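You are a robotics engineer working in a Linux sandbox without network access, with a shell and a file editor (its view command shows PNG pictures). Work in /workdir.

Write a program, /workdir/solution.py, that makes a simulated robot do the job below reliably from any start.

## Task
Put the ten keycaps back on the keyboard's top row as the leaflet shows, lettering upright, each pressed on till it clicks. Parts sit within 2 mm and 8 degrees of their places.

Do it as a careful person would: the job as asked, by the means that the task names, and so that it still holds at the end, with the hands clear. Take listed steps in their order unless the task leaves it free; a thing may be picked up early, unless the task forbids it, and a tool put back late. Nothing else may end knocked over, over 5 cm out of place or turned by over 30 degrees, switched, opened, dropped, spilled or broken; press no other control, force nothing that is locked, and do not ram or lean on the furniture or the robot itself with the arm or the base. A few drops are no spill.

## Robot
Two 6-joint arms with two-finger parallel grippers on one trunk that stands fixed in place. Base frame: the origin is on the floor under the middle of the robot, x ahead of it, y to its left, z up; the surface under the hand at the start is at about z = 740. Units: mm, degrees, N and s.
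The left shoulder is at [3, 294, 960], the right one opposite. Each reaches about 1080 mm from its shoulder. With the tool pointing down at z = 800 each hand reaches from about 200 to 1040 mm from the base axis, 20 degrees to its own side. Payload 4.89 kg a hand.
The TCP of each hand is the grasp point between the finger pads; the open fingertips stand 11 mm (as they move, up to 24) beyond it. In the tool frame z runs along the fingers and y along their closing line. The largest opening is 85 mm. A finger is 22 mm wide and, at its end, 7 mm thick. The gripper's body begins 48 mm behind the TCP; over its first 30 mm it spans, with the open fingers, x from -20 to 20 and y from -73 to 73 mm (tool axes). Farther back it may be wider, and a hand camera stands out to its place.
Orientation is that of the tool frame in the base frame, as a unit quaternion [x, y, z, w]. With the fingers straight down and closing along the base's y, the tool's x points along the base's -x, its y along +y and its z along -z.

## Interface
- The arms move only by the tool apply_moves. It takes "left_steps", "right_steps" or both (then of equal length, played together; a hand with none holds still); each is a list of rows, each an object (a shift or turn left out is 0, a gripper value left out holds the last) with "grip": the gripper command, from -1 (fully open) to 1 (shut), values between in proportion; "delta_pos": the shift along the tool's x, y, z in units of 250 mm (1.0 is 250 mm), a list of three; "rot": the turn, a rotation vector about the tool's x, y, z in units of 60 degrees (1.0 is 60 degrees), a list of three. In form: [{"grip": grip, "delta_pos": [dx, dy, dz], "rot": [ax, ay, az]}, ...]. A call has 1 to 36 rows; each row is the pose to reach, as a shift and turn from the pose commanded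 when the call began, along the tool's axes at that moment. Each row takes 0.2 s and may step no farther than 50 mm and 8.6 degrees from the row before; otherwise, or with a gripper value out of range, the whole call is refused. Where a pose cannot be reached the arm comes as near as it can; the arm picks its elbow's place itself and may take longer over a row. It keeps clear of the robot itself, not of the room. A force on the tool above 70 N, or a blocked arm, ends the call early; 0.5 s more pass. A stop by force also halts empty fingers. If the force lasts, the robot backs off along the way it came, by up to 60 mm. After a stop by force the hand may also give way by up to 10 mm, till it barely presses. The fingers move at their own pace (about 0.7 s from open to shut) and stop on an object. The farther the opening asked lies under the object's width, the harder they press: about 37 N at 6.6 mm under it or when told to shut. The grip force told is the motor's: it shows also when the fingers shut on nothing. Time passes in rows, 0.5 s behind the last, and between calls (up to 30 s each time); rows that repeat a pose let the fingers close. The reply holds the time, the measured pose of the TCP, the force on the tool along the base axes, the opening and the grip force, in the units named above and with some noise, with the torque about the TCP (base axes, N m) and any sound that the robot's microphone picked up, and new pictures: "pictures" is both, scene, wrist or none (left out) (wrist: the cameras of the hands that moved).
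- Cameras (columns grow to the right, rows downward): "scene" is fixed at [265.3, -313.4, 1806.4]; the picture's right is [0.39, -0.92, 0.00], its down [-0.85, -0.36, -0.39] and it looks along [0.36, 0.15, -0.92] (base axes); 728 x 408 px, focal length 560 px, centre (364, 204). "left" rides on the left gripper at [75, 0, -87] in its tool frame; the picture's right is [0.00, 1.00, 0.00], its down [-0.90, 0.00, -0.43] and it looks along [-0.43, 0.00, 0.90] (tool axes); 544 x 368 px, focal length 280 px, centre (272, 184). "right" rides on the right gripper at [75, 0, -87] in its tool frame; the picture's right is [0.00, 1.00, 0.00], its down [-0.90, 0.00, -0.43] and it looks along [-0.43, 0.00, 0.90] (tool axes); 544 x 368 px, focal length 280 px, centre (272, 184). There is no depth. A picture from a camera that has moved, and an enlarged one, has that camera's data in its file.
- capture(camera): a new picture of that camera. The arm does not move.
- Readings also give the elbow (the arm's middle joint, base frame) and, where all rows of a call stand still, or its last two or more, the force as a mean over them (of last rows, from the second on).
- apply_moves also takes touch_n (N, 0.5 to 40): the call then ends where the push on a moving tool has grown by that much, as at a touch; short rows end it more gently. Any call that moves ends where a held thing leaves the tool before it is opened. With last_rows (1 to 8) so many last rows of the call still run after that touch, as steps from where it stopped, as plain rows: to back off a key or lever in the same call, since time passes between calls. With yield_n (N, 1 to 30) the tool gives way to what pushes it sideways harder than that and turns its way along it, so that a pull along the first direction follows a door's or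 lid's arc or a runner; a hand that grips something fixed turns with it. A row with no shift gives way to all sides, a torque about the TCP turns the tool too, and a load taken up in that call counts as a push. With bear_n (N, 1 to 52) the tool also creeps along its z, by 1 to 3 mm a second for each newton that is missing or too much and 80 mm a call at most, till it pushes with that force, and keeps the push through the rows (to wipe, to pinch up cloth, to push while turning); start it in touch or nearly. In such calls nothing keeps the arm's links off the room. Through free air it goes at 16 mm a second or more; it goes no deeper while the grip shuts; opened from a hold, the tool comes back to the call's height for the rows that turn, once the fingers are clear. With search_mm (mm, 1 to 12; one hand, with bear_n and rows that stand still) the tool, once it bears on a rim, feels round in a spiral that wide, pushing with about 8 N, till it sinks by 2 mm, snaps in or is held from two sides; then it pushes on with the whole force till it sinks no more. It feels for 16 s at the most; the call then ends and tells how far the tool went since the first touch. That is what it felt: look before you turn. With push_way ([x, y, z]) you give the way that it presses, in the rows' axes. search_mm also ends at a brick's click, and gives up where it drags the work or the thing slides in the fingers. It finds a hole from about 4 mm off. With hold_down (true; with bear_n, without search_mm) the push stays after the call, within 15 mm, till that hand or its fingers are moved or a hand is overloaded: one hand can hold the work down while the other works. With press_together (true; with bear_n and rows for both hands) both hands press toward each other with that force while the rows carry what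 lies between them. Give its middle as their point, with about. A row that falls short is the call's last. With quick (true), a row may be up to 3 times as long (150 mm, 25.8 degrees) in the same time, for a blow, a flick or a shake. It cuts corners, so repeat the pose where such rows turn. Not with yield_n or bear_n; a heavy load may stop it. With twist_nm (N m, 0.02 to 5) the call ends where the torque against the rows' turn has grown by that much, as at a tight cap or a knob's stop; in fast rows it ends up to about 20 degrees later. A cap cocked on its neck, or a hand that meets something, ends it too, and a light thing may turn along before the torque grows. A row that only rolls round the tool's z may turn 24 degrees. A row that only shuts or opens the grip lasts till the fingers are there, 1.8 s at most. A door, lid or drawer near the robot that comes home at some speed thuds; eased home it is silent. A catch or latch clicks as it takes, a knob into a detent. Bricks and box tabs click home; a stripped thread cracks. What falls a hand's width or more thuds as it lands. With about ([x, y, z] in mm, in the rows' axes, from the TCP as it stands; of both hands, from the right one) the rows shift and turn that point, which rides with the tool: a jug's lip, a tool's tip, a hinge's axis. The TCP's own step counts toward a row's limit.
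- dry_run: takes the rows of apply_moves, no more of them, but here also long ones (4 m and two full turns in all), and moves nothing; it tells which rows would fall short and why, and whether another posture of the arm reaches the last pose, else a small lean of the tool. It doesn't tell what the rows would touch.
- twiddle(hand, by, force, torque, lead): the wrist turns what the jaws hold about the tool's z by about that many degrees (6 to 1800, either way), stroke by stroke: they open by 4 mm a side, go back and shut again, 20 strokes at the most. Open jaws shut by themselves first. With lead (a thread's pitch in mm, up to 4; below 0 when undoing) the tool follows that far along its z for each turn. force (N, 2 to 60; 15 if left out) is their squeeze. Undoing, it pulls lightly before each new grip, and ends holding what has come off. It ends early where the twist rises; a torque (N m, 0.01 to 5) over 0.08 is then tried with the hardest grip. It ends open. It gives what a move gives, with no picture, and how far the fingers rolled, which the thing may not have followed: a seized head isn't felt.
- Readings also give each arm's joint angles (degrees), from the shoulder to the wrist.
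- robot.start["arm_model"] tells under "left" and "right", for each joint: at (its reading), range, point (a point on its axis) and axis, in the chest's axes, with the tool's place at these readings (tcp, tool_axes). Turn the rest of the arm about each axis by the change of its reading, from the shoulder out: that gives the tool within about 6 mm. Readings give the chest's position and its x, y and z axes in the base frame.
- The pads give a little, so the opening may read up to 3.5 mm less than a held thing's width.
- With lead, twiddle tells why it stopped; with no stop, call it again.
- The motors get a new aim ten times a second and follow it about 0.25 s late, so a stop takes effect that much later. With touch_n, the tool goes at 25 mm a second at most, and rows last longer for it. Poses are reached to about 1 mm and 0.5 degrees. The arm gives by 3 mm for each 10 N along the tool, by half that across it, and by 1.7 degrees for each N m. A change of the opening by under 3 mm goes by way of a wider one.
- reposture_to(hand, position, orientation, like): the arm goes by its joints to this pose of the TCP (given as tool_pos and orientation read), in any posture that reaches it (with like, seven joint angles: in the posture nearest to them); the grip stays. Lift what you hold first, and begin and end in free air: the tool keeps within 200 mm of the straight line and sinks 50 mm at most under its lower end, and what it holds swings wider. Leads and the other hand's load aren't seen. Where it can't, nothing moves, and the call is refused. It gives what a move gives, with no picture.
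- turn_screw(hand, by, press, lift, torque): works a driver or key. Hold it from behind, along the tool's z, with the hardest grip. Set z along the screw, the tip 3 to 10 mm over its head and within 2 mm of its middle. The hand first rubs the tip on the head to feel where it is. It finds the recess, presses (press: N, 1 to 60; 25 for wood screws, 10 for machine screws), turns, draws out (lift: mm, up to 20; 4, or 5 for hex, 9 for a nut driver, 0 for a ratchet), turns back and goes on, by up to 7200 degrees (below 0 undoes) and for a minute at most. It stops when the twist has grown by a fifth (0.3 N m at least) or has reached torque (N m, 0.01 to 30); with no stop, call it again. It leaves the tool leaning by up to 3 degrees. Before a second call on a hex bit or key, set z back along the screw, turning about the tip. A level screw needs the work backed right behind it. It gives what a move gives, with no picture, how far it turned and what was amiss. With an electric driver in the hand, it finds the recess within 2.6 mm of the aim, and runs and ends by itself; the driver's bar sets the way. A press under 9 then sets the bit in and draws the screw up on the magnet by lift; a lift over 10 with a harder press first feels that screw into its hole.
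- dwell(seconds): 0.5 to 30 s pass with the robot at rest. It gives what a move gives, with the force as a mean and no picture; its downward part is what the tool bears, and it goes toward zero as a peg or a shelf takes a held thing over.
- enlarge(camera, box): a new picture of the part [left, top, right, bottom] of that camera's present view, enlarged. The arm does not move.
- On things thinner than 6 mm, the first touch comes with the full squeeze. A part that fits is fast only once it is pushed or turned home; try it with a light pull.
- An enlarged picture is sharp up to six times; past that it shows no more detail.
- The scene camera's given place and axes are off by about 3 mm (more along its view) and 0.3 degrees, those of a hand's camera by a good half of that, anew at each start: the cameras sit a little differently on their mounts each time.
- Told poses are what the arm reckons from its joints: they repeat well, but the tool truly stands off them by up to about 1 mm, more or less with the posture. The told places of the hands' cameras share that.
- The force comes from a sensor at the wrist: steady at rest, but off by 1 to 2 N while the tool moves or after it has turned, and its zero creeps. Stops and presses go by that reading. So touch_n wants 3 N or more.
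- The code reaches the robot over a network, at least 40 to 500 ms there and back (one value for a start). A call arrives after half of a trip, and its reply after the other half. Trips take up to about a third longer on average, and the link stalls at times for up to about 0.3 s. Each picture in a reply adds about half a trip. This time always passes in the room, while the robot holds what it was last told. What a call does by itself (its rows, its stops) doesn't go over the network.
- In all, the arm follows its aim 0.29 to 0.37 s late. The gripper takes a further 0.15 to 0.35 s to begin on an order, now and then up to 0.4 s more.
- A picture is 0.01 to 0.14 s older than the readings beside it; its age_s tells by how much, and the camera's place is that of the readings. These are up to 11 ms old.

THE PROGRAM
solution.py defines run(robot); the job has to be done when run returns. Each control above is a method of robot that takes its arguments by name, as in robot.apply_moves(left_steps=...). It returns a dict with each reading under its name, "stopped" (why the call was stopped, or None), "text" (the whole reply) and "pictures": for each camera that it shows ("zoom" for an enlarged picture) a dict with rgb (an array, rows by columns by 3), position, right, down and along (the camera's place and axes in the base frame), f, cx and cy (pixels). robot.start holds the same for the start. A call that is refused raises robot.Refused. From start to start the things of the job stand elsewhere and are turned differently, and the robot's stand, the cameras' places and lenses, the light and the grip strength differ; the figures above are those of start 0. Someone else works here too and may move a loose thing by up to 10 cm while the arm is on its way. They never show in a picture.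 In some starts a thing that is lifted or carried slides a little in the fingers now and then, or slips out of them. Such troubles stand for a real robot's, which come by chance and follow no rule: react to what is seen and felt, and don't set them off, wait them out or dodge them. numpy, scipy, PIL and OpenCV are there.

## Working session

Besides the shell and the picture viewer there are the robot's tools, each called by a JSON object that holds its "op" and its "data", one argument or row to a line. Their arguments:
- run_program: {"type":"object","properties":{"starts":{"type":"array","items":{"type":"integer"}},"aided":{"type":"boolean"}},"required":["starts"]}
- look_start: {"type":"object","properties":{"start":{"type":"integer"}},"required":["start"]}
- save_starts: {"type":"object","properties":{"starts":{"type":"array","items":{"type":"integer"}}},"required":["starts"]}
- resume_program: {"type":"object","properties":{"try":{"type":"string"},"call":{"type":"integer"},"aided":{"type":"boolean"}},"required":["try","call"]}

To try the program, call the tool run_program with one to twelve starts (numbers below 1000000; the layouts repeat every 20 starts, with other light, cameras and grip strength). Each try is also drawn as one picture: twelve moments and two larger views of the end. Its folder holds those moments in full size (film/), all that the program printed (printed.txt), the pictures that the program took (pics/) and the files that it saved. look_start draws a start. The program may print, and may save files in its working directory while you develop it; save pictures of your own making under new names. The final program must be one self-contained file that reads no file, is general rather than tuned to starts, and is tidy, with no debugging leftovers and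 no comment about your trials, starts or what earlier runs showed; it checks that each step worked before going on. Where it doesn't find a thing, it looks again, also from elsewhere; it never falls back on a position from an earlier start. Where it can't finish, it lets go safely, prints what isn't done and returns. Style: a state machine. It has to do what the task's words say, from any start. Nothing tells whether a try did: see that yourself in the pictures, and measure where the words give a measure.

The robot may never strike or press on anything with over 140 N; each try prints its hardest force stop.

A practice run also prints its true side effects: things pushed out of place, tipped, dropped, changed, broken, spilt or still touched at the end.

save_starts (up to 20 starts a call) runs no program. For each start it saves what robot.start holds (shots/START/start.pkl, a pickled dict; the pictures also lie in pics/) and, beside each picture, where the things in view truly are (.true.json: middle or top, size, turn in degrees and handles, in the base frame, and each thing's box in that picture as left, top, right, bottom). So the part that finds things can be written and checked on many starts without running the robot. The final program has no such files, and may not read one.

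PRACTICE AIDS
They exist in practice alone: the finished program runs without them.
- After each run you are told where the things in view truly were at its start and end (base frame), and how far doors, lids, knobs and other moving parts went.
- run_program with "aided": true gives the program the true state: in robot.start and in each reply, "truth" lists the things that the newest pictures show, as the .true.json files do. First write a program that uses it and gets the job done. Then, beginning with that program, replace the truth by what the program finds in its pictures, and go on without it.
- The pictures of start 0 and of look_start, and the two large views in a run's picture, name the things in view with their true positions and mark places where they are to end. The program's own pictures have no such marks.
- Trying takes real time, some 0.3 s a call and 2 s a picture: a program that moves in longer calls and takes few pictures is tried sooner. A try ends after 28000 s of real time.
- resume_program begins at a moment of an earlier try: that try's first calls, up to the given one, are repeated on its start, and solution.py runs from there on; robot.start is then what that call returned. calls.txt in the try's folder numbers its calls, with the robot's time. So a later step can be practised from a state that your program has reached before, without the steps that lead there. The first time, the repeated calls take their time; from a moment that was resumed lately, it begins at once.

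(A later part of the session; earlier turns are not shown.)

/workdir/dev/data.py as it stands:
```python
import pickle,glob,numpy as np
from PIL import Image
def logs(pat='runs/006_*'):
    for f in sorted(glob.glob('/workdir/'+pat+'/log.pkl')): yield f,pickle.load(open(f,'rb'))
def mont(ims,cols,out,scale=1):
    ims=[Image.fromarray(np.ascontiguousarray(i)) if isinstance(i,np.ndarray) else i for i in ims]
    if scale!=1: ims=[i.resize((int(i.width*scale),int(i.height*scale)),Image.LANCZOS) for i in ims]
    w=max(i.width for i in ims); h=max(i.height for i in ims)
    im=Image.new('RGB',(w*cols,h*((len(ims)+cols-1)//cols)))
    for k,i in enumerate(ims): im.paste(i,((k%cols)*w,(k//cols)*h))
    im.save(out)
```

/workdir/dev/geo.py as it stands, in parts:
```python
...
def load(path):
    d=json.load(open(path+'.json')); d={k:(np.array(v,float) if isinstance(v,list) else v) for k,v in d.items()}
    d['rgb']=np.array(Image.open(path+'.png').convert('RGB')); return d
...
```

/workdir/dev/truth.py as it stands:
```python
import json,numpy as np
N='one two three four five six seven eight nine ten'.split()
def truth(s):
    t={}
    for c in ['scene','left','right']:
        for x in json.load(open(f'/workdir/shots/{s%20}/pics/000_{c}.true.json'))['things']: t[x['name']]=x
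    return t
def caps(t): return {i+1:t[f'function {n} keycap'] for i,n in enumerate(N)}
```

View /workdir/start0/pics/000_scene.png

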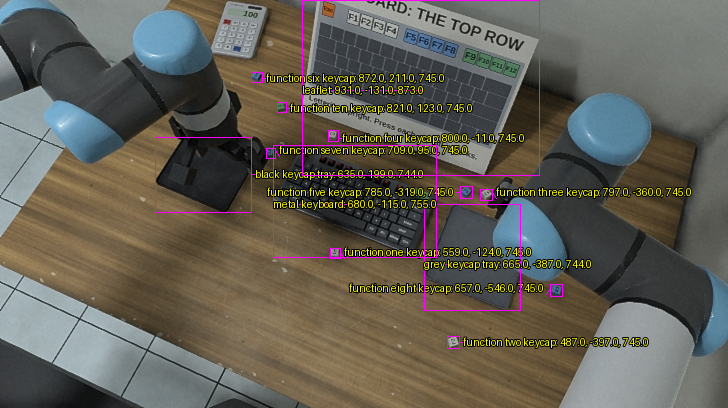

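```bash
cd /workdir && cat > dev/lay.py <<'E'
import sys; sys.path.insert(0,'dev')
from truth import *
for s in range(20):
    t=truth(s); kb=t['metal keyboard']['centre']
    o=[]
    for i,n in enumerate(N):
        c=t.get(f'function {n} keycap')
        o.append('?' if c is None else '%d,%d%s/%d'%(c['centre'][0],c['centre'][1],'T' if c['centre'][2]>747 else '',c['yaw']))
    oth={k[:5]:(v['centre'][:2],v['yaw']) for k,v in t.items() if 'tray' in k or 'leaflet' in k}
    print(s,kb[:2],' '.join(o)); print('     ',' '.join(f'{k}{int(v[0][0])},{int(v[0][1])}/{int(v[1])}' for k,v in oth.items()))
E
python3 dev/lay.py; python3 - <<'E'
import sys; sys.path.insert(0,'/workdir/dev')
from data import *
for f,l in logs():
    print(f,len(l),[ (k,sum(e['kind']==k for e in l)) for k in ['survey','far','near','near2','kb','f11']])
    if 'start16' in f:
        mont([e['pic']['rgb'] for e in l if e['kind'] in('survey','kb')][:12],3,'/workdir/v/a.png')
        print([ (e['kind'],e['hand'],e['pose'][0]) for e in l if e['kind'] in('survey','kb')])
E
```

```text
0 [680.0, -115.0] 559,-124/-163 487,-397/40 797,-360/147 800,-11/-79 785,-319/-109 872,211/179 709,95/-162 657,-546/-176 858,-462/29 821,123/125
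      grey 665,-387/-90 black635,199/-91 leafl931,-131/-90
1 [580.0, 35.0] 398,45/32 469,6/-45 367,3/-3 697,-25/74 681,-254/-34 509,414T/-116 477,156/7 601,-209T/-115 698,77/152 742,272/-80
      black574,356/-86 grey 542,-237/-99 leafl859,19/-87
2 [630.0, -115.0] 482,-35/171 778,-436/84 538,-379T/55 738,-203/99 835,-356/67 409,-40/-177 737,-40/-62 730,-328/-53 745,-103/34 849,192/157
      black615,157/-90 grey 584,-393/-99 leafl886,-95/-91
3 [630.0, -65.0] 524,296T/109 516,102/78 758,-328/178 482,-317/-37 781,-275/18 688,118/87 452,204T/27 523,-140/-64 419,-114/-165 504,-18/120
      black533,239/-109 grey 615,-337/-90 leafl891,18/-95
4 [630.0, -15.0] 457,55/79 735,-133/22 487,-114/44 504,-69/124 761,71/-155 663,259T/-81 480,142/52 357,-99/3 683,-329T/108 829,265/101
      grey 633,-325/-86 black598,283/-71
5 [630.0, -65.0] 436,167/-70 495,-472/-9 786,-105/-107 743,-353/85 571,-507/-169 661,204T/-14 624,232T/-121 385,-189/-2 633,-454/10 728,190T/88
      grey 615,-337/-90 black666,241/-73
6 [630.0, 35.0] 452,63/-27 742,-149/-38 746,-298/127 518,-59/-174 411,-147/145 550,437/79 672,461/-129 739,-192/27 698,-145/-21 764,191/-174
      black615,307/-90 grey 601,-238/-89
7 [630.0, -65.0] 711,282T/-116 734,-45/82 807,-413/-67 413,-179/3 546,-405T/-50 746,222T/-6 790,108/122 519,-171/12 436,22/38 498,-112/62
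      black695,236/-99 grey 522,-357/-78 leafl894,-164/-88
8 [730.0, 35.0] 862,172/-107 875,-256/65 835,-50/35 702,-283T/144 742,-369/134 774,392/102 817,242/20 859,-159/-54 583,76/-75 583,248T/-120
      grey 701,-226/-95 black635,306/-97
9 [580.0, -15.0] 591,396/40 719,-8/35 418,-138/62 697,-259/55 408,-289/14 677,102/-148 577,305T/9 430,42/-41 711,-63/124 400,-13/16
      black565,257/-90 grey 565,-287/-90 leafl861,-56/-92
10 [680.0, -15.0] 531,49/48 580,-110/146 552,-58/62 873,-287/-148 800,-274/18 558,107/-117 706,192T/-50 526,-411/-39 717,-431/-18 542,190/84
      grey 665,-287/-90 black669,248/-93
11 [730.0, -115.0] 567,-30/109 516,-230/-23 907,-464/-29 693,-376T/149 719,-508/-72 836,154T/-133 610,22/178 847,-60/62 738,-557/149 680,224T/-124
      grey 738,-382/-92 black763,179/-73
12 [630.0, -115.0] 752,241/120 747,-221/138 724,-265/-91 804,-453/72 468,-203/-169 492,158/-59 420,-118/116 474,-132/55 560,-506/58 502,-10/-20
      black615,157/-90 grey 615,-387/-90
13 [580.0, -15.0] 427,152/-140 692,-19/108 697,-112/-14 715,-152/-137 419,-97/-19 424,21/40 477,166/1 565,-455/159 642,-219T/-5 668,349T/94
      black651,293/-94 grey 580,-286/-96
14 [630.0, -65.0] 361,38/77 728,-75/51 622,-500/100 503,-190/77 742,-238/-16 602,315T/-70 552,254T/54 392,-234/-48 832,-320/-130 500,-17/105
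      grey 615,-337/-90 black623,246/-109 leafl875,24/-95
15 [580.0, -65.0] 713,157/-27 382,-219/-87 707,-164/-79 687,-63/-96 672,-487/42 514,275T/126 438,-52/-22 423,-94/-12 710,-104/-97 703,60/-149
      grey 565,-337/-90 black509,207/-76 leafl847,-10/-93
16 [680.0, -65.0] 807,368/167 552,20/-172 513,-20/86 630,-313T/-87 520,-201/61 413,35/-121 716,231T/86 799,-2/29 647,-464/-173 907,184/-93
      black671,216/-86 grey 660,-333/-87 leafl952,-90/-84
17 [630.0, -15.0] 379,149/-86 800,-257/-131 389,-132/-90 729,-162/109 802,-356/27 548,381/-89 448,347/64 521,9/-130 727,-444/9 751,-32/-130
      black615,257/-90 grey 615,-287/-90 leafl893,25/-90
18 [580.0, -65.0] 448,216/109 414,-154/93 528,-322T/145 699,-179/43 761,-238/-22 757,319/-1 688,45/-171 537,-493/138 701,-45/151 632,179T/-17
      grey 565,-330/-91 black578,199/-85 leafl846,20/-93
19 [580.0, 35.0] 587,475/-92 391,-98/135 546,-383/-155 760,-248/-9 686,-7/-18 432,101/153 699,230/-24 444,-295/-83 694,122/-115 700,175/-94
      black565,307/-90 grey 565,-237/-90 leafl850,80/-85
/workdir/runs/006_start1/log.pkl 51 [('survey', 9), ('far', 16), ('near', 10), ('near2', 10), ('kb', 5), ('f11', 1)]
/workdir/runs/006_start14/log.pkl 48 [('survey', 9), ('far', 13), ('near', 10), ('near2', 10), ('kb', 5), ('f11', 1)]
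/workdir/runs/006_start16/log.pkl 48 [('survey', 9), ('far', 13), ('near', 10), ('near2', 10), ('kb', 5), ('f11', 1)]
[('survey', 'left', array([ 389.5,  330.1, 1010.1])), ('survey', 'left', array([ 600.4,  330.1, 1010. ])), ('survey', 'left', array([ 740.1,  330.1, 1009.9])), ('survey', 'left', array([ 7.402e+02, -3.000e-01,  1.010e+03])), ('survey', 'left', array([ 600.8,  -20.1, 1010.2])), ('survey', 'left', array([ 390. ,  -20.6, 1009.6])), ('survey', 'right', array([ 389.4, -380.4, 1010.8])), ('survey', 'right', array([ 599.9, -380. , 1010.1])), ('survey', 'right', array([ 740.2, -380.2, 1009.7])), ('kb', 'left', array([762.2, -65.1, 900.2])), ('kb', 'left', array([732.3,  -5.3, 815.7])), ('kb', 'right', array([761.5, -64.8, 899.5])), ('kb', 'right', array([ 731.7, -124.7,  815.5])), ('kb', 'right', array([ 762. , -184.8,  815.4]))]
/workdir/runs/006_start4/log.pkl 53 [('survey', 9), ('far', 18), ('near', 10), ('near2', 10), ('kb', 5), ('f11', 1)]
/workdir/runs/006_start8/log.pkl 50 [('survey', 9), ('far', 15), ('near', 10), ('near2', 10), ('kb', 5), ('f11', 1)]
```

View /workdir/v/a.png

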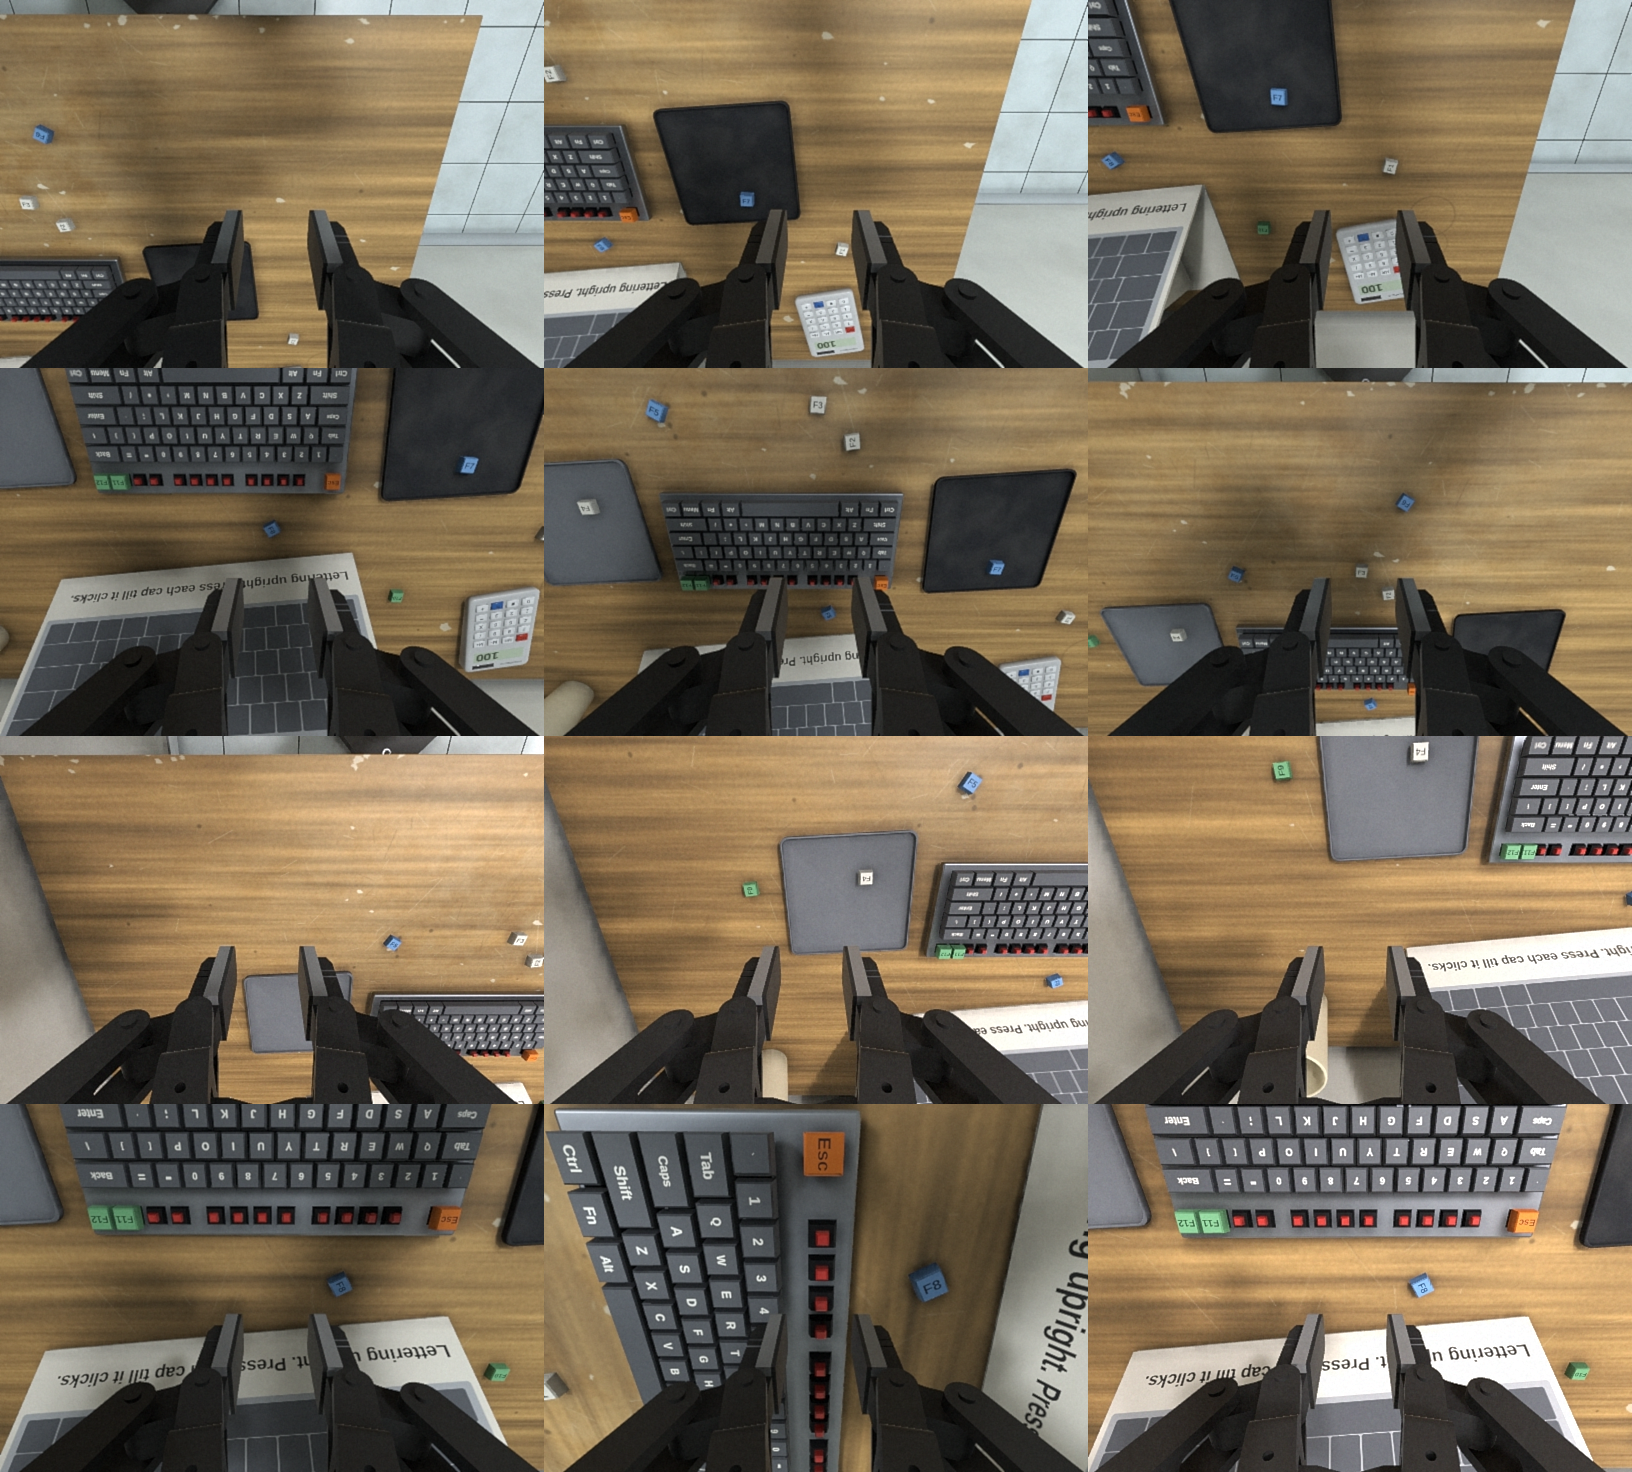

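```bash
cd /workdir && python3 - <<'E'
import pickle,numpy as np
s=pickle.load(open('shots/3/start.pkl','rb'))
for k,v in s.items():
    if k not in('pictures','text','arm_model'): print(k,v)
for c,p in s['pictures'].items(): print(c,{k:v for k,v in p.items() if k!='rgb'})
from scipy.spatial.transform import Rotation as Rot
for i in range(20):
    s=pickle.load(open(f'shots/{i}/start.pkl','rb'))
    o=[]
    for h in('left','right'):
        M=Rot.from_quat(s[h+'_orientation']).as_matrix(); p=s['pictures'][h]
        o+=[s[h+'_tool_pos'],(M.T@(np.array(p['position'])-s[h+'_tool_pos'])).round(1),(M.T@p['along']).round(3),p['f']]
    print(i,*o)
E
cat runs/005_start0/printed.txt | cut -c1-260 | tail -40; cat runs/007_start0/printed.txt | cut -c1-260 | tail -40
```

```text
stopped None
time_s 0.0
left_tool_pos [571.3, 186.1, 1006.5]
left_orientation [0.0, 1.0, 0.0, 0.0]
left_wrist_force [0.0, 0.0, 0.0]
left_moment [0.0, 0.0, 0.0]
left_finger_gap 85.2
left_grasp_force 0.2
left_joint angles [10.8, 10.3, 0.0, 99.0, 109.3, 90.0, 10.8]
left_elbow [133.0, 399.0, 1377.9]
right_tool_pos [567.7, -247.2, 1009.4]
right_orientation [0.0, 1.0, 0.0, 0.0]
right_wrist_force [0.0, 0.0, 0.0]
right_moment [0.0, 0.0, 0.0]
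right_finger_gap 85.2
right_grasp_force 0.0
right_joint angles [4.3, 6.7, 0.0, 102.7, 109.4, 90.0, 4.3]
right_elbow [109.2, -409.1, 1382.0]
chest position [-0.1, 0.0, 960.0]
chest axes [[1.0, 0.0, 0.0], [0.0, 1.0, 0.0], [0.0, 0.0, 1.0]]
scene {'position': array([   2.5,  711.4, 1141.6]), 'right': array([-0.7728, -0.6347,  0.    ]), 'down': array([-0.1839,  0.224 , -0.9571]), 'along': array([ 0.6074, -0.7396, -0.2898]), 'f': 560.5, 'cx': 364.0, 'cy': 204.0, 'age_s': 0.134}
right {'position': array([ 491.9, -247.1, 1097.4]), 'right': array([-2.e-03,  1.e+00, -2.e-04]), 'down': array([0.903 , 0.0019, 0.4297]), 'along': array([ 4.297e-01,  7.000e-04, -9.030e-01]), 'f': 279.9, 'cx': 272.0, 'cy': 184.0, 'age_s': 0.11}
left {'position': array([ 495.7,  186.8, 1093.5]), 'right': array([-1.3e-03,  1.0e+00, -6.0e-04]), 'down': array([0.9028, 0.0015, 0.4301]), 'along': array([ 4.301e-01,  1.000e-04, -9.028e-01]), 'f': 279.9, 'cx': 272.0, 'cy': 184.0, 'age_s': 0.123}
0 [558.6, 45.0, 1019.0] [ 74.6   0.4 -86.9] [-0.428 -0.     0.904] 279.9 [627.6, -426.0, 1035.1] [ 74.9   0.9 -88. ] [-0.427  0.     0.904] 279.9
1 [637.8, 253.9, 1018.6] [ 74.6  -0.2 -87.1] [-0.43   0.     0.903] 279.9 [531.8, -178.1, 1048.5] [ 74.8   0.7 -87.8] [-0.429  0.001  0.903] 279.9
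2 [552.4, 91.4, 1017.8] [ 75.2   0.5 -87.1] [-0.429  0.002  0.903] 279.9 [535.9, -335.8, 1048.5] [ 75.8   0.6 -88. ] [-0.43  -0.     0.903] 279.9
3 [571.3, 186.1, 1006.5] [ 75.6   0.7 -87. ] [-0.43   0.     0.903] 279.9 [567.7, -247.2, 1009.4] [ 75.8   0.1 -88. ] [-0.43   0.001  0.903] 279.9
4 [539.7, 152.8, 1078.1] [ 75.3  -0.5 -86.9] [-0.431 -0.     0.902] 279.9 [676.6, -376.9, 1072.1] [ 75.1  -0.4 -88. ] [-0.431 -0.     0.902] 279.9
5 [557.6, 58.1, 1079.9] [ 75.6   0.  -87. ] [-0.43  -0.001  0.903] 279.9 [566.5, -367.6, 1012.8] [ 75.5  -0.2 -87.9] [-0.43  -0.     0.903] 279.9
6 [598.2, 293.5, 999.0] [ 74.8  -0.5 -87.2] [-0.43  -0.     0.903] 279.9 [608.6, -335.7, 987.4] [ 74.2  -0.2 -87.4] [-0.431 -0.001  0.902] 279.9
7 [651.6, 135.7, 1011.7] [ 75.1  -0.8 -87.1] [-0.43   0.     0.903] 279.9 [584.1, -362.6, 1048.9] [ 74.4  -0.8 -88.1] [-0.429  0.002  0.903] 279.9
8 [568.9, 279.0, 1085.4] [ 74.4  -0.1 -87.1] [-0.43  -0.001  0.903] 279.9 [714.9, -360.9, 997.8] [ 74.2   0.4 -87.8] [-0.43  -0.001  0.903] 279.9
9 [627.0, 287.0, 1003.1] [ 75.   -0.6 -86.7] [-0.431 -0.001  0.902] 279.9 [651.9, -280.6, 1052.7] [ 74.4  -0.7 -87.9] [-0.43  -0.001  0.903] 279.9
10 [525.0, 197.1, 1059.7] [ 74.2   0.  -87.1] [-0.43   0.     0.903] 279.9 [620.6, -375.4, 1057.6] [ 74.7   0.2 -87.9] [-0.428  0.001  0.904] 279.9
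11 [559.3, -25.5, 1085.6] [ 74.    0.2 -86.9] [-0.43  -0.     0.903] 279.9 [557.2, -514.3, 992.1] [ 74.1   0.1 -88.1] [-0.429  0.     0.903] 279.9
12 [550.4, 106.9, 1034.4] [ 75.5   0.5 -87.1] [-0.428  0.     0.904] 279.9 [587.4, -495.3, 1048.3] [ 75.8  -0.2 -88.2] [-0.429 -0.     0.903] 279.9
13 [656.2, 310.1, 1080.4] [ 75.1   0.7 -87.2] [-0.429  0.001  0.903] 279.9 [495.5, -261.5, 1077.1] [ 75.1   0.8 -87.9] [-0.429  0.001  0.903] 279.9
14 [553.1, 93.6, 989.4] [ 74.8  -0.2 -86.9] [-0.43   0.001  0.903] 279.9 [525.4, -447.7, 991.5] [ 74.5   0.3 -87.7] [-0.43   0.     0.903] 279.9
15 [555.7, 72.6, 1089.2] [ 75.    0.9 -87.4] [-0.431 -0.001  0.902] 279.9 [525.4, -365.6, 1036.0] [ 75.1   0.6 -87.7] [-0.43  -0.001  0.902] 279.9
16 [650.8, 209.8, 1043.9] [ 74.4  -0.4 -87.3] [-0.43   0.     0.903] 279.9 [563.7, -206.5, 1023.3] [ 74.4   0.2 -88.5] [-0.43   0.     0.903] 279.9
17 [645.7, 178.4, 1025.3] [ 74.6  -0.5 -87.3] [-0.429  0.001  0.903] 279.9 [545.5, -344.5, 1046.4] [ 74.2  -0.3 -87.9] [-0.429  0.002  0.904] 279.9
18 [681.5, 267.5, 1019.4] [ 75.4   0.9 -87.1] [-0.429  0.     0.903] 279.9 [640.5, -397.4, 984.5] [ 75.7   0.  -88. ] [-0.43   0.001  0.903] 279.9
19 [636.8, 289.5, 1085.9] [ 75.1  -0.6 -87.3] [-0.43   0.     0.903] 279.9 [521.9, -204.5, 1092.2] [ 74.8  -0.7 -87.6] [-0.43  -0.     0.903] 279.9
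grip t 70.2 cmd [800. -11. 767.] [800.8, -10.9, 767.6] [ -0.2   0.  -79.3] F [0.4, 2.9, 5.8] gap 17.3 33.7  
hover t 74.1 cmd [732.4 -57.8 810. ] [732.3, -57.9, 809.9] [ -0.1  -0.1 -90.2] F [0.0, 2.9, 3.2] gap 17.3 32.9  
cap 4 try 0 3 0 t 79.3 cmd [732.4 -54.8 783. ] [733.2, -57.4, 787.6] [  0.1  -0.6 -90.2] F [0.0, -0.6, 10.9] gap 17.3 33.3  
cap 4 try 0 2.5 0 t 85.6 cmd [732.4 -55.4 783. ] [733.2, -57.3, 787.6] [  0.1  -0.4 -90.2] F [-0.7, -0.7, 10.9] gap 17.3 33.2  
cap 4 try 0 2 0 t 91.8 cmd [732.4 -55.8 783. ] [733.0, -57.6, 787.5] [  0.1  -0.2 -90.2] F [0.8, 1.3, 11.1] gap 17.3 32.7  
cap 4 try 0 1.5 0 t 98.0 cmd [732.4 -56.4 783. ] [732.8, -57.6, 787.5] [  0.2  -0.3 -90.2] F [0.9, 1.8, 10.5] gap 17.3 33.1  
cap 4 try 0 1 0 t 104.2 cmd [732.4 -56.8 783. ] [733.0, -57.7, 787.5] [  0.1  -0.2 -90.2] F [-0.4, 1.9, 11.0] gap 17.3 33.4  
cap 4 try 0 0.5 0 t 110.3 cmd [732.4 -57.4 783. ] [733.2, -57.5, 787.6] [  0.1  -0.2 -90.2] F [-0.3, 3.0, 10.7] gap 17.3 33.9  
cap 4 try 0 0 0 t 116.5 cmd [732.4 -57.8 783. ] [733.7, -58.5, 787.9] [  0.1  -0.1 -90.2] F [-0.7, 4.1, 10.3] gap 17.3 33.2  
open t 119.5 cmd [732.4 -57.8 796. ] [732.8, -58.0, 796.2] [ -0.1  -0.1 -90.2] F [-0.1, 3.4, 3.3] gap 21.2 0.0  
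[('function four keycap', [733.0, -58.0, 765.0], -89.0, 0)]
at cap t 127.3 cmd [709.  95. 767.] [709.7, 94.1, 772.2] [ 0.5 -0.1 17.8] F [-2.2, -0.2, 10.2] gap 30.4 1.9  
grip t 128.5 cmd [709.  95. 767.] [709.7, 96.8, 774.2] [ 0.6 -0.4 17.9] F [-0.9, -1.2, 3.3] gap 11.2 1.6 stop {'stops so far': '1, the hardest at 70 N'}
hover t 134.4 cmd [732.4 -38.8 810. ] [732.7, -36.8, 815.0] [-0.2 -0.6 90.2] F [-0.6, -3.8, -3.3] gap 12.4 0.1  {'stops so far': '1, the hardest at 70 N'}
cap 7 try 0 0 0 t 139.6 cmd [732.4 -38.8 783. ] [733.0, -36.6, 788.2] [-0.2 -0.6 90.2] F [0.6, -3.7, -3.3] gap 12.4 0.0  {'stops so far': '1, the hardest at 70 N'}
open t 142.4 cmd [732.4 -38.8 796. ] [733.0, -36.6, 800.9] [-0.2 -0.6 90.2] F [0.4, -3.1, -3.8] gap 21.2 0.1  {'stops so far': '1, the hardest at 70 N'}
[('function seven keycap', [708.0, 100.0, 745.0], -162.0, 0)]
at cap t 151.1 cmd [821. 123. 767.] [821.9, 125.0, 774.4] [  0.8   0.2 -54.8] F [0.0, 2.4, 2.3] gap 30.4 0.0  {'stops so far': '1, the hardest at 70 N'}
grip t 152.5 cmd [821. 123. 767.] [821.9, 125.0, 774.5] [  0.8   0.2 -54.8] F [0.2, 2.7, 1.7] gap 10.4 0.1  {'stops so far': '1, the hardest at 70 N'}
hover t 159.6 cmd [ 732.4 -105.5  810. ] [732.8, -104.1, 814.0] [-0.3 -0.5 90. ] F [0.3, -4.0, -3.7] gap 10.4 0.0  {'stops so far': '1, the hardest at 70 N'}
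cap 10 try 0 0 16 t 165.2 cmd [ 732.4 -105.5  783. ] [733.0, -103.8, 787.2] [ -0.6  -0.7 106.1] F [-0.5, -4.1, -3.7] gap 10.4 0.1  {'stops so far': '1, the hardest at 70 N'}
cap 10 try 0 0 12 t 171.4 cmd [ 732.4 -105.5  783. ] [733.1, -103.8, 787.4] [ -0.6  -0.7 102.2] F [-0.2, -4.1, -3.8] gap 10.4 0.1  {'stops so far': '1, the hardest at 70 N'}
cap 10 try 0 0 9 t 177.6 cmd [ 732.4 -105.5  783. ] [732.9, -103.7, 786.8] [-0.6 -0.7 99. ] F [-0.1, -4.8, -3.3] gap 10.4 0.0  {'stops so far': '1, the hardest at 70 N'}
cap 10 try 0 0 6 t 183.8 cmd [ 732.4 -105.5  783. ] [732.9, -103.9, 786.9] [-0.6 -0.7 96. ] F [0.4, -3.7, -4.2] gap 10.4 0.1  {'stops so far': '1, the hardest at 70 N'}
cap 10 try 0 0 3 t 189.9 cmd [ 732.4 -105.5  783. ] [733.0, -104.0, 786.9] [-0.6 -0.7 93.2] F [-0.1, -3.7, -3.7] gap 10.4 0.0  {'stops so far': '1, the hardest at 70 N'}
cap 10 try 0 0 0 t 196.1 cmd [ 732.4 -105.5  783. ] [733.0, -103.9, 787.3] [-0.6 -0.7 90.4] F [0.1, -4.2, -2.9] gap 10.4 0.0  {'stops so far': '1, the hardest at 70 N'}
open t 198.9 cmd [ 732.4 -105.5  796. ] [732.6, -103.9, 800.2] [-0.6 -0.7 89.8] F [-0.3, -4.1, -3.7] gap 21.2 0.0  {'stops so far': '1, the hardest at 70 N'}
[('function ten keycap', [825.0, 126.0, 745.0], 127.0, 0)]
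at cap t 206.5 cmd [872. 211. 767.] [872.1, 213.5, 775.4] [ 0.8 -0.5 -1. ] F [0.3, 0.6, -0.7] gap 30.4 0.1  {'stops so far': '1, the hardest at 70 N'}
grip t 208.1 cmd [872. 211. 767.] [872.4, 212.9, 775.6] [ 0.8 -0.5 -1. ] F [0.6, 0.4, -0.2] gap 10.4 0.0  {'stops so far': '1, the hardest at 70 N'}
hover t 213.9 cmd [ 732.4 -143.6  810. ] [732.9, -142.1, 813.3] [-0.2 -0.7 90.2] F [-0.4, -2.9, -2.9] gap 10.4 0.0  {'stops so far': '1, the hardest at 70 N'}
cap 6 try -3 0 0 t 219.2 cmd [ 729.4 -143.6  783. ] [730.9, -142.0, 787.5] [-0.4 -0.7 90.2] F [1.8, -3.0, -0.4] gap 10.4 0.4  {'stops so far': '1, the hardest at 70 N'}
cap 6 try -2.5 0 0 t 225.3 cmd [ 729.9 -143.6  783. ] [731.0, -141.9, 786.8] [-0.3 -0.6 90.1] F [0.5, -3.4, -2.8] gap 10.4 0.0  {'stops so far': '1, the hardest at 70 N'}
cap 6 try -2 0 0 t 231.5 cmd [ 730.4 -143.6  783. ] [731.3, -141.7, 786.5] [-0.3 -0.6 90.1] F [0.3, -3.5, -3.4] gap 10.4 0.1  {'stops so far': '1, the hardest at 70 N'}
cap 6 try -1.5 0 0 t 237.6 cmd [ 730.9 -143.6  783. ] [731.6, -141.9, 786.8] [-0.3 -0.6 90.1] F [0.8, -3.6, -2.9] gap 10.4 0.1  {'stops so far': '1, the hardest at 70 N'}
cap 6 try -1 0 0 t 243.8 cmd [ 731.4 -143.6  783. ] [732.2, -141.3, 786.5] [-0.3 -0.6 90.1] F [-0.2, -3.6, -2.7] gap 10.4 0.2  {'stops so far': '1, the hardest at 70 N'}
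cap 6 try -0.5 0 0 t 250.0 cmd [ 731.9 -143.6  783. ] [732.9, -141.5, 786.5] [-0.3 -0.6 90.1] F [-0.2, -4.2, -3.8] gap 10.4 0.1  {'stops so far': '1, the hardest at 70 N'}
cap 6 try 0 0 0 t 256.2 cmd [ 732.4 -143.6  783. ] [732.9, -141.5, 786.1] [-0.3 -0.6 90.1] F [-0.3, -4.0, -3.0] gap 10.4 0.1  {'stops so far': '1, the hardest at 70 N'}
open t 259.0 cmd [ 732.4 -143.6  796. ] [733.2, -141.7, 799.9] [-0.3 -0.6 90.1] F [-0.4, -3.2, -3.6] gap 21.2 0.1  {'stops so far': '1, the hardest at 70 N'}
[('function six keycap', [872.0, 211.0, 745.0], 179.0, 0)]
0.1344008445739746 {'stopped': None, 'text': 'every row is in reach', 'every row is in reach': '', 'pictures': {}}
0.15404224395751953 {'stopped': None, 'text': 'left hand would fall short: row 2 (row 2: joint 3 at its end (1 is at the shoulder); short by 55.0 mm and 0.0 degrees; no clear posture reaches the last pose from here; it does with the tool turned by [-21.0, -21.
0.1365034580230713 {'stopped': None, 'text': 'left hand would fall short: row 1 (row 1: joint 6 at its end (1 is at the shoulder); short by 26.0 mm and 17.0 degrees; another posture of the arm reaches the last pose)', 'left hand would fall short': 'row 1 (row 
0.14218521118164062 {'stopped': None, 'text': 'left hand would fall short: row 1 (row 1: joint 3 at its end (1 is at the shoulder); short by 102.0 mm and 0.0 degrees; no clear posture reaches the last pose from here)', 'left hand would fall short': 'row 1 (row
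0.1122746467590332 {'stopped': None, 'text': 'every row is in reach', 'every row is in reach': '', 'pictures': {}}
0.1327228546142578 {'stopped': None, 'text': "left hand would fall short: row 1 (row 1: the arm would meet the robot's body; short by 99.0 mm and 0.0 degrees; another posture of the arm reaches the last pose)", 'left hand would fall short': "row 1 (row 1: the 
dict_keys(['stopped', 'text', 'time_s', 'left_tool_pos', 'left_orientation', 'left_wrist_force', 'left_moment', 'left_finger_gap', 'left_grasp_force', 'left_joint angles', 'left_elbow', 'right_tool_pos', 'right_orientation', 'right_wrist_force', 'right_moment'
dict_keys(['stopped', 'text', 'taken', 'pictures'])
dict_keys(['stopped', 'text', '6.05 times; it has an f, cx and cy of its own', 'pictures']) 6.05 times; it has an f, cx and cy of its own {'position': array([ 484. ,   45.6, 1096.1]), 'right': array([ 1.4e-03,  1.0e+00, -1.0e-04]), 'down': array([ 0.904 , -0.0
-20 is not a number from 0 to 544
```

```bash
cd /workdir && python3 - <<'E'
import sys; sys.path.insert(0,'/workdir/dev')
from data import *
from scipy.spatial.transform import Rotation as Rot
np.set_printoptions(suppress=True,linewidth=200)
D=np.diag([-1.,1,-1])
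for f,l in list(logs())[:2]:
    print(f)
    for e in l:
        if e['kind'] in('survey','kb','near'):
            p,M=e['pose']; c=e['pic']
            C=np.column_stack([c['right'],c['down'],c['along']])
            print(e['kind'][:2],e['hand'][0],p.round(0),'yaw',Rot.from_matrix(M@D).as_euler('xyz',degrees=True)[2].round(0),(M.T@(c['position']-p)).round(2),'base',(c['position']-p-M@[75,0,-87]).round(2),(Rot.from_matrix(M.T@C).as_euler('zyx',degrees=True)).round(2))
E
```

```text
/workdir/runs/006_start1/log.pkl
su l [ 389.  329. 1011.] yaw 0.0 [ 74.6    0.37 -87.  ] base [0.4  0.37 0.  ] [ 89.92 -25.4    0.05]
su l [ 600.  329. 1011.] yaw 0.0 [ 74.67   0.1  -87.15] base [0.33 0.1  0.15] [ 89.93 -25.52  -0.05]
su l [ 740.  329. 1010.] yaw 0.0 [ 74.47  -0.3  -87.25] base [ 0.53 -0.3   0.25] [ 89.95 -25.51  -0.03]
su l [ 739.   -1. 1011.] yaw 0.0 [ 74.5   -0.03 -86.8 ] base [ 0.5  -0.03 -0.2 ] [ 89.9  -25.39   0.03]
su l [ 600.  -20. 1011.] yaw 0.0 [ 74.2   0.  -87.1] base [0.8 0.  0.1] [ 89.91 -25.46  -0.03]
su l [ 389.  -21. 1011.] yaw 0.0 [ 74.3   0.2 -86.9] base [ 0.7  0.2 -0.1] [ 89.91 -25.43  -0.03]
su r [ 386. -380. 1008.] yaw 0.0 [ 74.35   0.75 -88.2 ] base [0.64 0.75 1.2 ] [ 90.   -25.39   0.02]
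su r [ 596. -378. 1008.] yaw 0.0 [ 74.32   0.65 -88.05] base [0.67 0.65 1.05] [ 90.   -25.47   0.01]
su r [ 737. -377. 1008.] yaw 0.0 [ 74.92   0.45 -88.35] base [0.07 0.45 1.35] [ 89.99 -25.44  -0.  ]
ne l [387.  44. 801.] yaw 0.0 [ 74.2  -0.3 -87. ] base [ 0.8 -0.3  0. ] [ 89.9  -25.4   -0.04]
ne l [459.   5. 802.] yaw 0.0 [ 74.8   0.1 -87.2] base [0.2 0.1 0.2] [ 89.92 -25.42  -0.04]
ne l [357.   2. 801.] yaw 0.0 [ 74.5  -0.1 -87.1] base [ 0.5 -0.1  0.1] [ 89.94 -25.4   -0.01]
ne l [687. -26. 801.] yaw 0.0 [ 74.67  -0.3  -87.15] base [ 0.33 -0.3   0.15] [ 89.92 -25.53  -0.04]
ne l [499. 413. 801.] yaw 0.0 [ 74.5   0.  -86.7] base [ 0.5  0.  -0.3] [ 89.93 -25.43  -0.05]
ne l [466. 155. 801.] yaw 0.0 [ 74.2   0.  -87. ] base [0.8 0.  0. ] [ 89.91 -25.39  -0.07]
ne l [687.  76. 801.] yaw 0.0 [ 73.97   0.1  -86.95] base [ 1.03  0.1  -0.05] [ 89.93 -25.51  -0.03]
ne l [732. 271. 801.] yaw 0.0 [ 74.57   0.1  -87.15] base [0.43 0.1  0.15] [ 89.94 -25.51  -0.04]
kb l [661.  34. 901.] yaw 0.0 [ 74.3    0.27 -87.1 ] base [0.7  0.27 0.1 ] [ 89.92 -25.42   0.07]
kb l [632.  94. 816.] yaw -90.0 [ 75.18   0.53 -87.11] base [0.53 0.18 0.11] [ 89.9  -25.49  -0.07]
ne r [ 669. -248.  803.] yaw 0.0 [ 74.37   0.5  -87.95] base [0.62 0.5  0.96] [ 89.9  -25.44  -0.01]
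ne r [ 589. -204.  802.] yaw 0.0 [ 74.38   0.3  -88.05] base [0.62 0.3  1.06] [ 89.9  -25.41  -0.  ]
kb r [657.  40. 904.] yaw 0.0 [ 74.37   0.4  -88.45] base [0.62 0.4  1.46] [ 89.89 -25.4    0.  ]
kb r [629. -19. 820.] yaw 91.0 [ 74.59  -0.52 -87.83] base [0.52 0.41 0.83] [ 90.01 -25.53   0.01]
kb r [659. -79. 819.] yaw 0.0 [ 74.31  -0.2  -87.7 ] base [ 0.69 -0.2   0.71] [ 89.85 -25.44  -0.01]
/workdir/runs/006_start14/log.pkl
su l [ 389.  330. 1010.] yaw 0.0 [ 74.2    0.27 -87.4 ] base [0.8  0.27 0.4 ] [ 90.03 -25.43   0.03]
su l [ 601.  330. 1010.] yaw -0.0 [ 74.77   0.03 -87.25] base [0.23 0.02 0.25] [ 89.93 -25.54  -0.03]
su l [ 740.  330. 1010.] yaw -0.0 [ 74.97  -0.18 -87.15] base [ 0.03 -0.18  0.15] [ 89.92 -25.53  -0.01]
su l [ 739.   -0. 1010.] yaw -0.0 [ 74.27  -0.27 -87.35] base [ 0.73 -0.28  0.35] [ 89.9  -25.58  -0.04]
su l [ 600.  -20. 1010.] yaw 0.0 [ 74.3    0.07 -87.1 ] base [0.7  0.07 0.1 ] [ 90.03 -25.49   0.05]
su l [ 389.  -20. 1010.] yaw 0.0 [ 74.13  -0.1  -86.95] base [ 0.87 -0.1  -0.05] [ 90.02 -25.37  -0.06]
su r [ 390. -380. 1010.] yaw 0.0 [ 74.37   0.45 -87.55] base [0.63 0.45 0.55] [ 90.02 -25.49  -0.09]
su r [ 600. -380. 1009.] yaw 0.0 [ 74.55   0.53 -88.4 ] base [0.45 0.52 1.4 ] [ 90.   -25.56   0.02]
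su r [ 740. -380. 1010.] yaw 0.0 [ 74.65   0.32 -87.8 ] base [0.35 0.32 0.8 ] [ 90.   -25.57   0.02]
ne l [350.  38. 800.] yaw 0.0 [ 74.5    0.07 -87.3 ] base [0.5  0.07 0.3 ] [ 90.05 -25.47   0.06]
ne l [592. 315. 800.] yaw 0.0 [ 74.37   0.17 -86.95] base [ 0.63  0.17 -0.05] [ 90.04 -25.55   0.03]
ne l [542. 254. 800.] yaw 0.0 [ 74.57  -0.03 -87.25] base [ 0.43 -0.03  0.25] [ 90.02 -25.56   0.02]
ne l [490. -17. 800.] yaw 0.0 [ 74.3    0.17 -87.1 ] base [0.7  0.17 0.1 ] [ 90.03 -25.46   0.04]
kb l [711. -65. 899.] yaw 0.0 [ 74.28  -0.12 -87.45] base [ 0.73 -0.13  0.45] [ 90.03 -25.54   0.01]
kb l [681.  -5. 815.] yaw -90.0 [ 75.1    0.95 -87.  ] base [0.95 0.1  0.  ] [ 89.92 -25.43   0.08]
ne r [718. -75. 800.] yaw 0.0 [ 74.68   0.53 -88.15] base [0.33 0.52 1.15] [ 90.   -25.49   0.01]
ne r [ 612. -500.  800.] yaw 0.0 [ 74.38   0.12 -87.75] base [0.63 0.12 0.75] [ 89.98 -25.46   0.02]
ne r [ 493. -190.  800.] yaw 0.0 [ 74.75   0.63 -87.9 ] base [0.25 0.62 0.9 ] [ 89.99 -25.57  -0.  ]
ne r [ 732. -238.  800.] yaw 0.0 [ 74.45   0.22 -87.7 ] base [0.55 0.22 0.7 ] [ 90.01 -25.57   0.02]
ne r [ 382. -234.  800.] yaw 0.0 [ 74.55   0.32 -87.6 ] base [0.45 0.32 0.6 ] [ 89.98 -25.58  -0.01]
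ne r [ 822. -320.  800.] yaw 0.0 [ 74.83   0.52 -87.45] base [0.18 0.52 0.45] [ 90.   -25.64   0.01]
kb r [712. -65. 900.] yaw 0.0 [ 74.55   0.35 -87.4 ] base [0.45 0.35 0.4 ] [ 90.03 -25.58  -0.08]
kb r [ 682. -125.  815.] yaw 90.0 [ 74.43  -0.56 -88.02] base [0.56 0.57 1.02] [ 90.04 -25.47  -0.04]
kb r [ 712. -185.  815.] yaw 0.0 [ 74.4    0.22 -87.8 ] base [0.6  0.22 0.8 ] [ 90.   -25.51   0.03]
```

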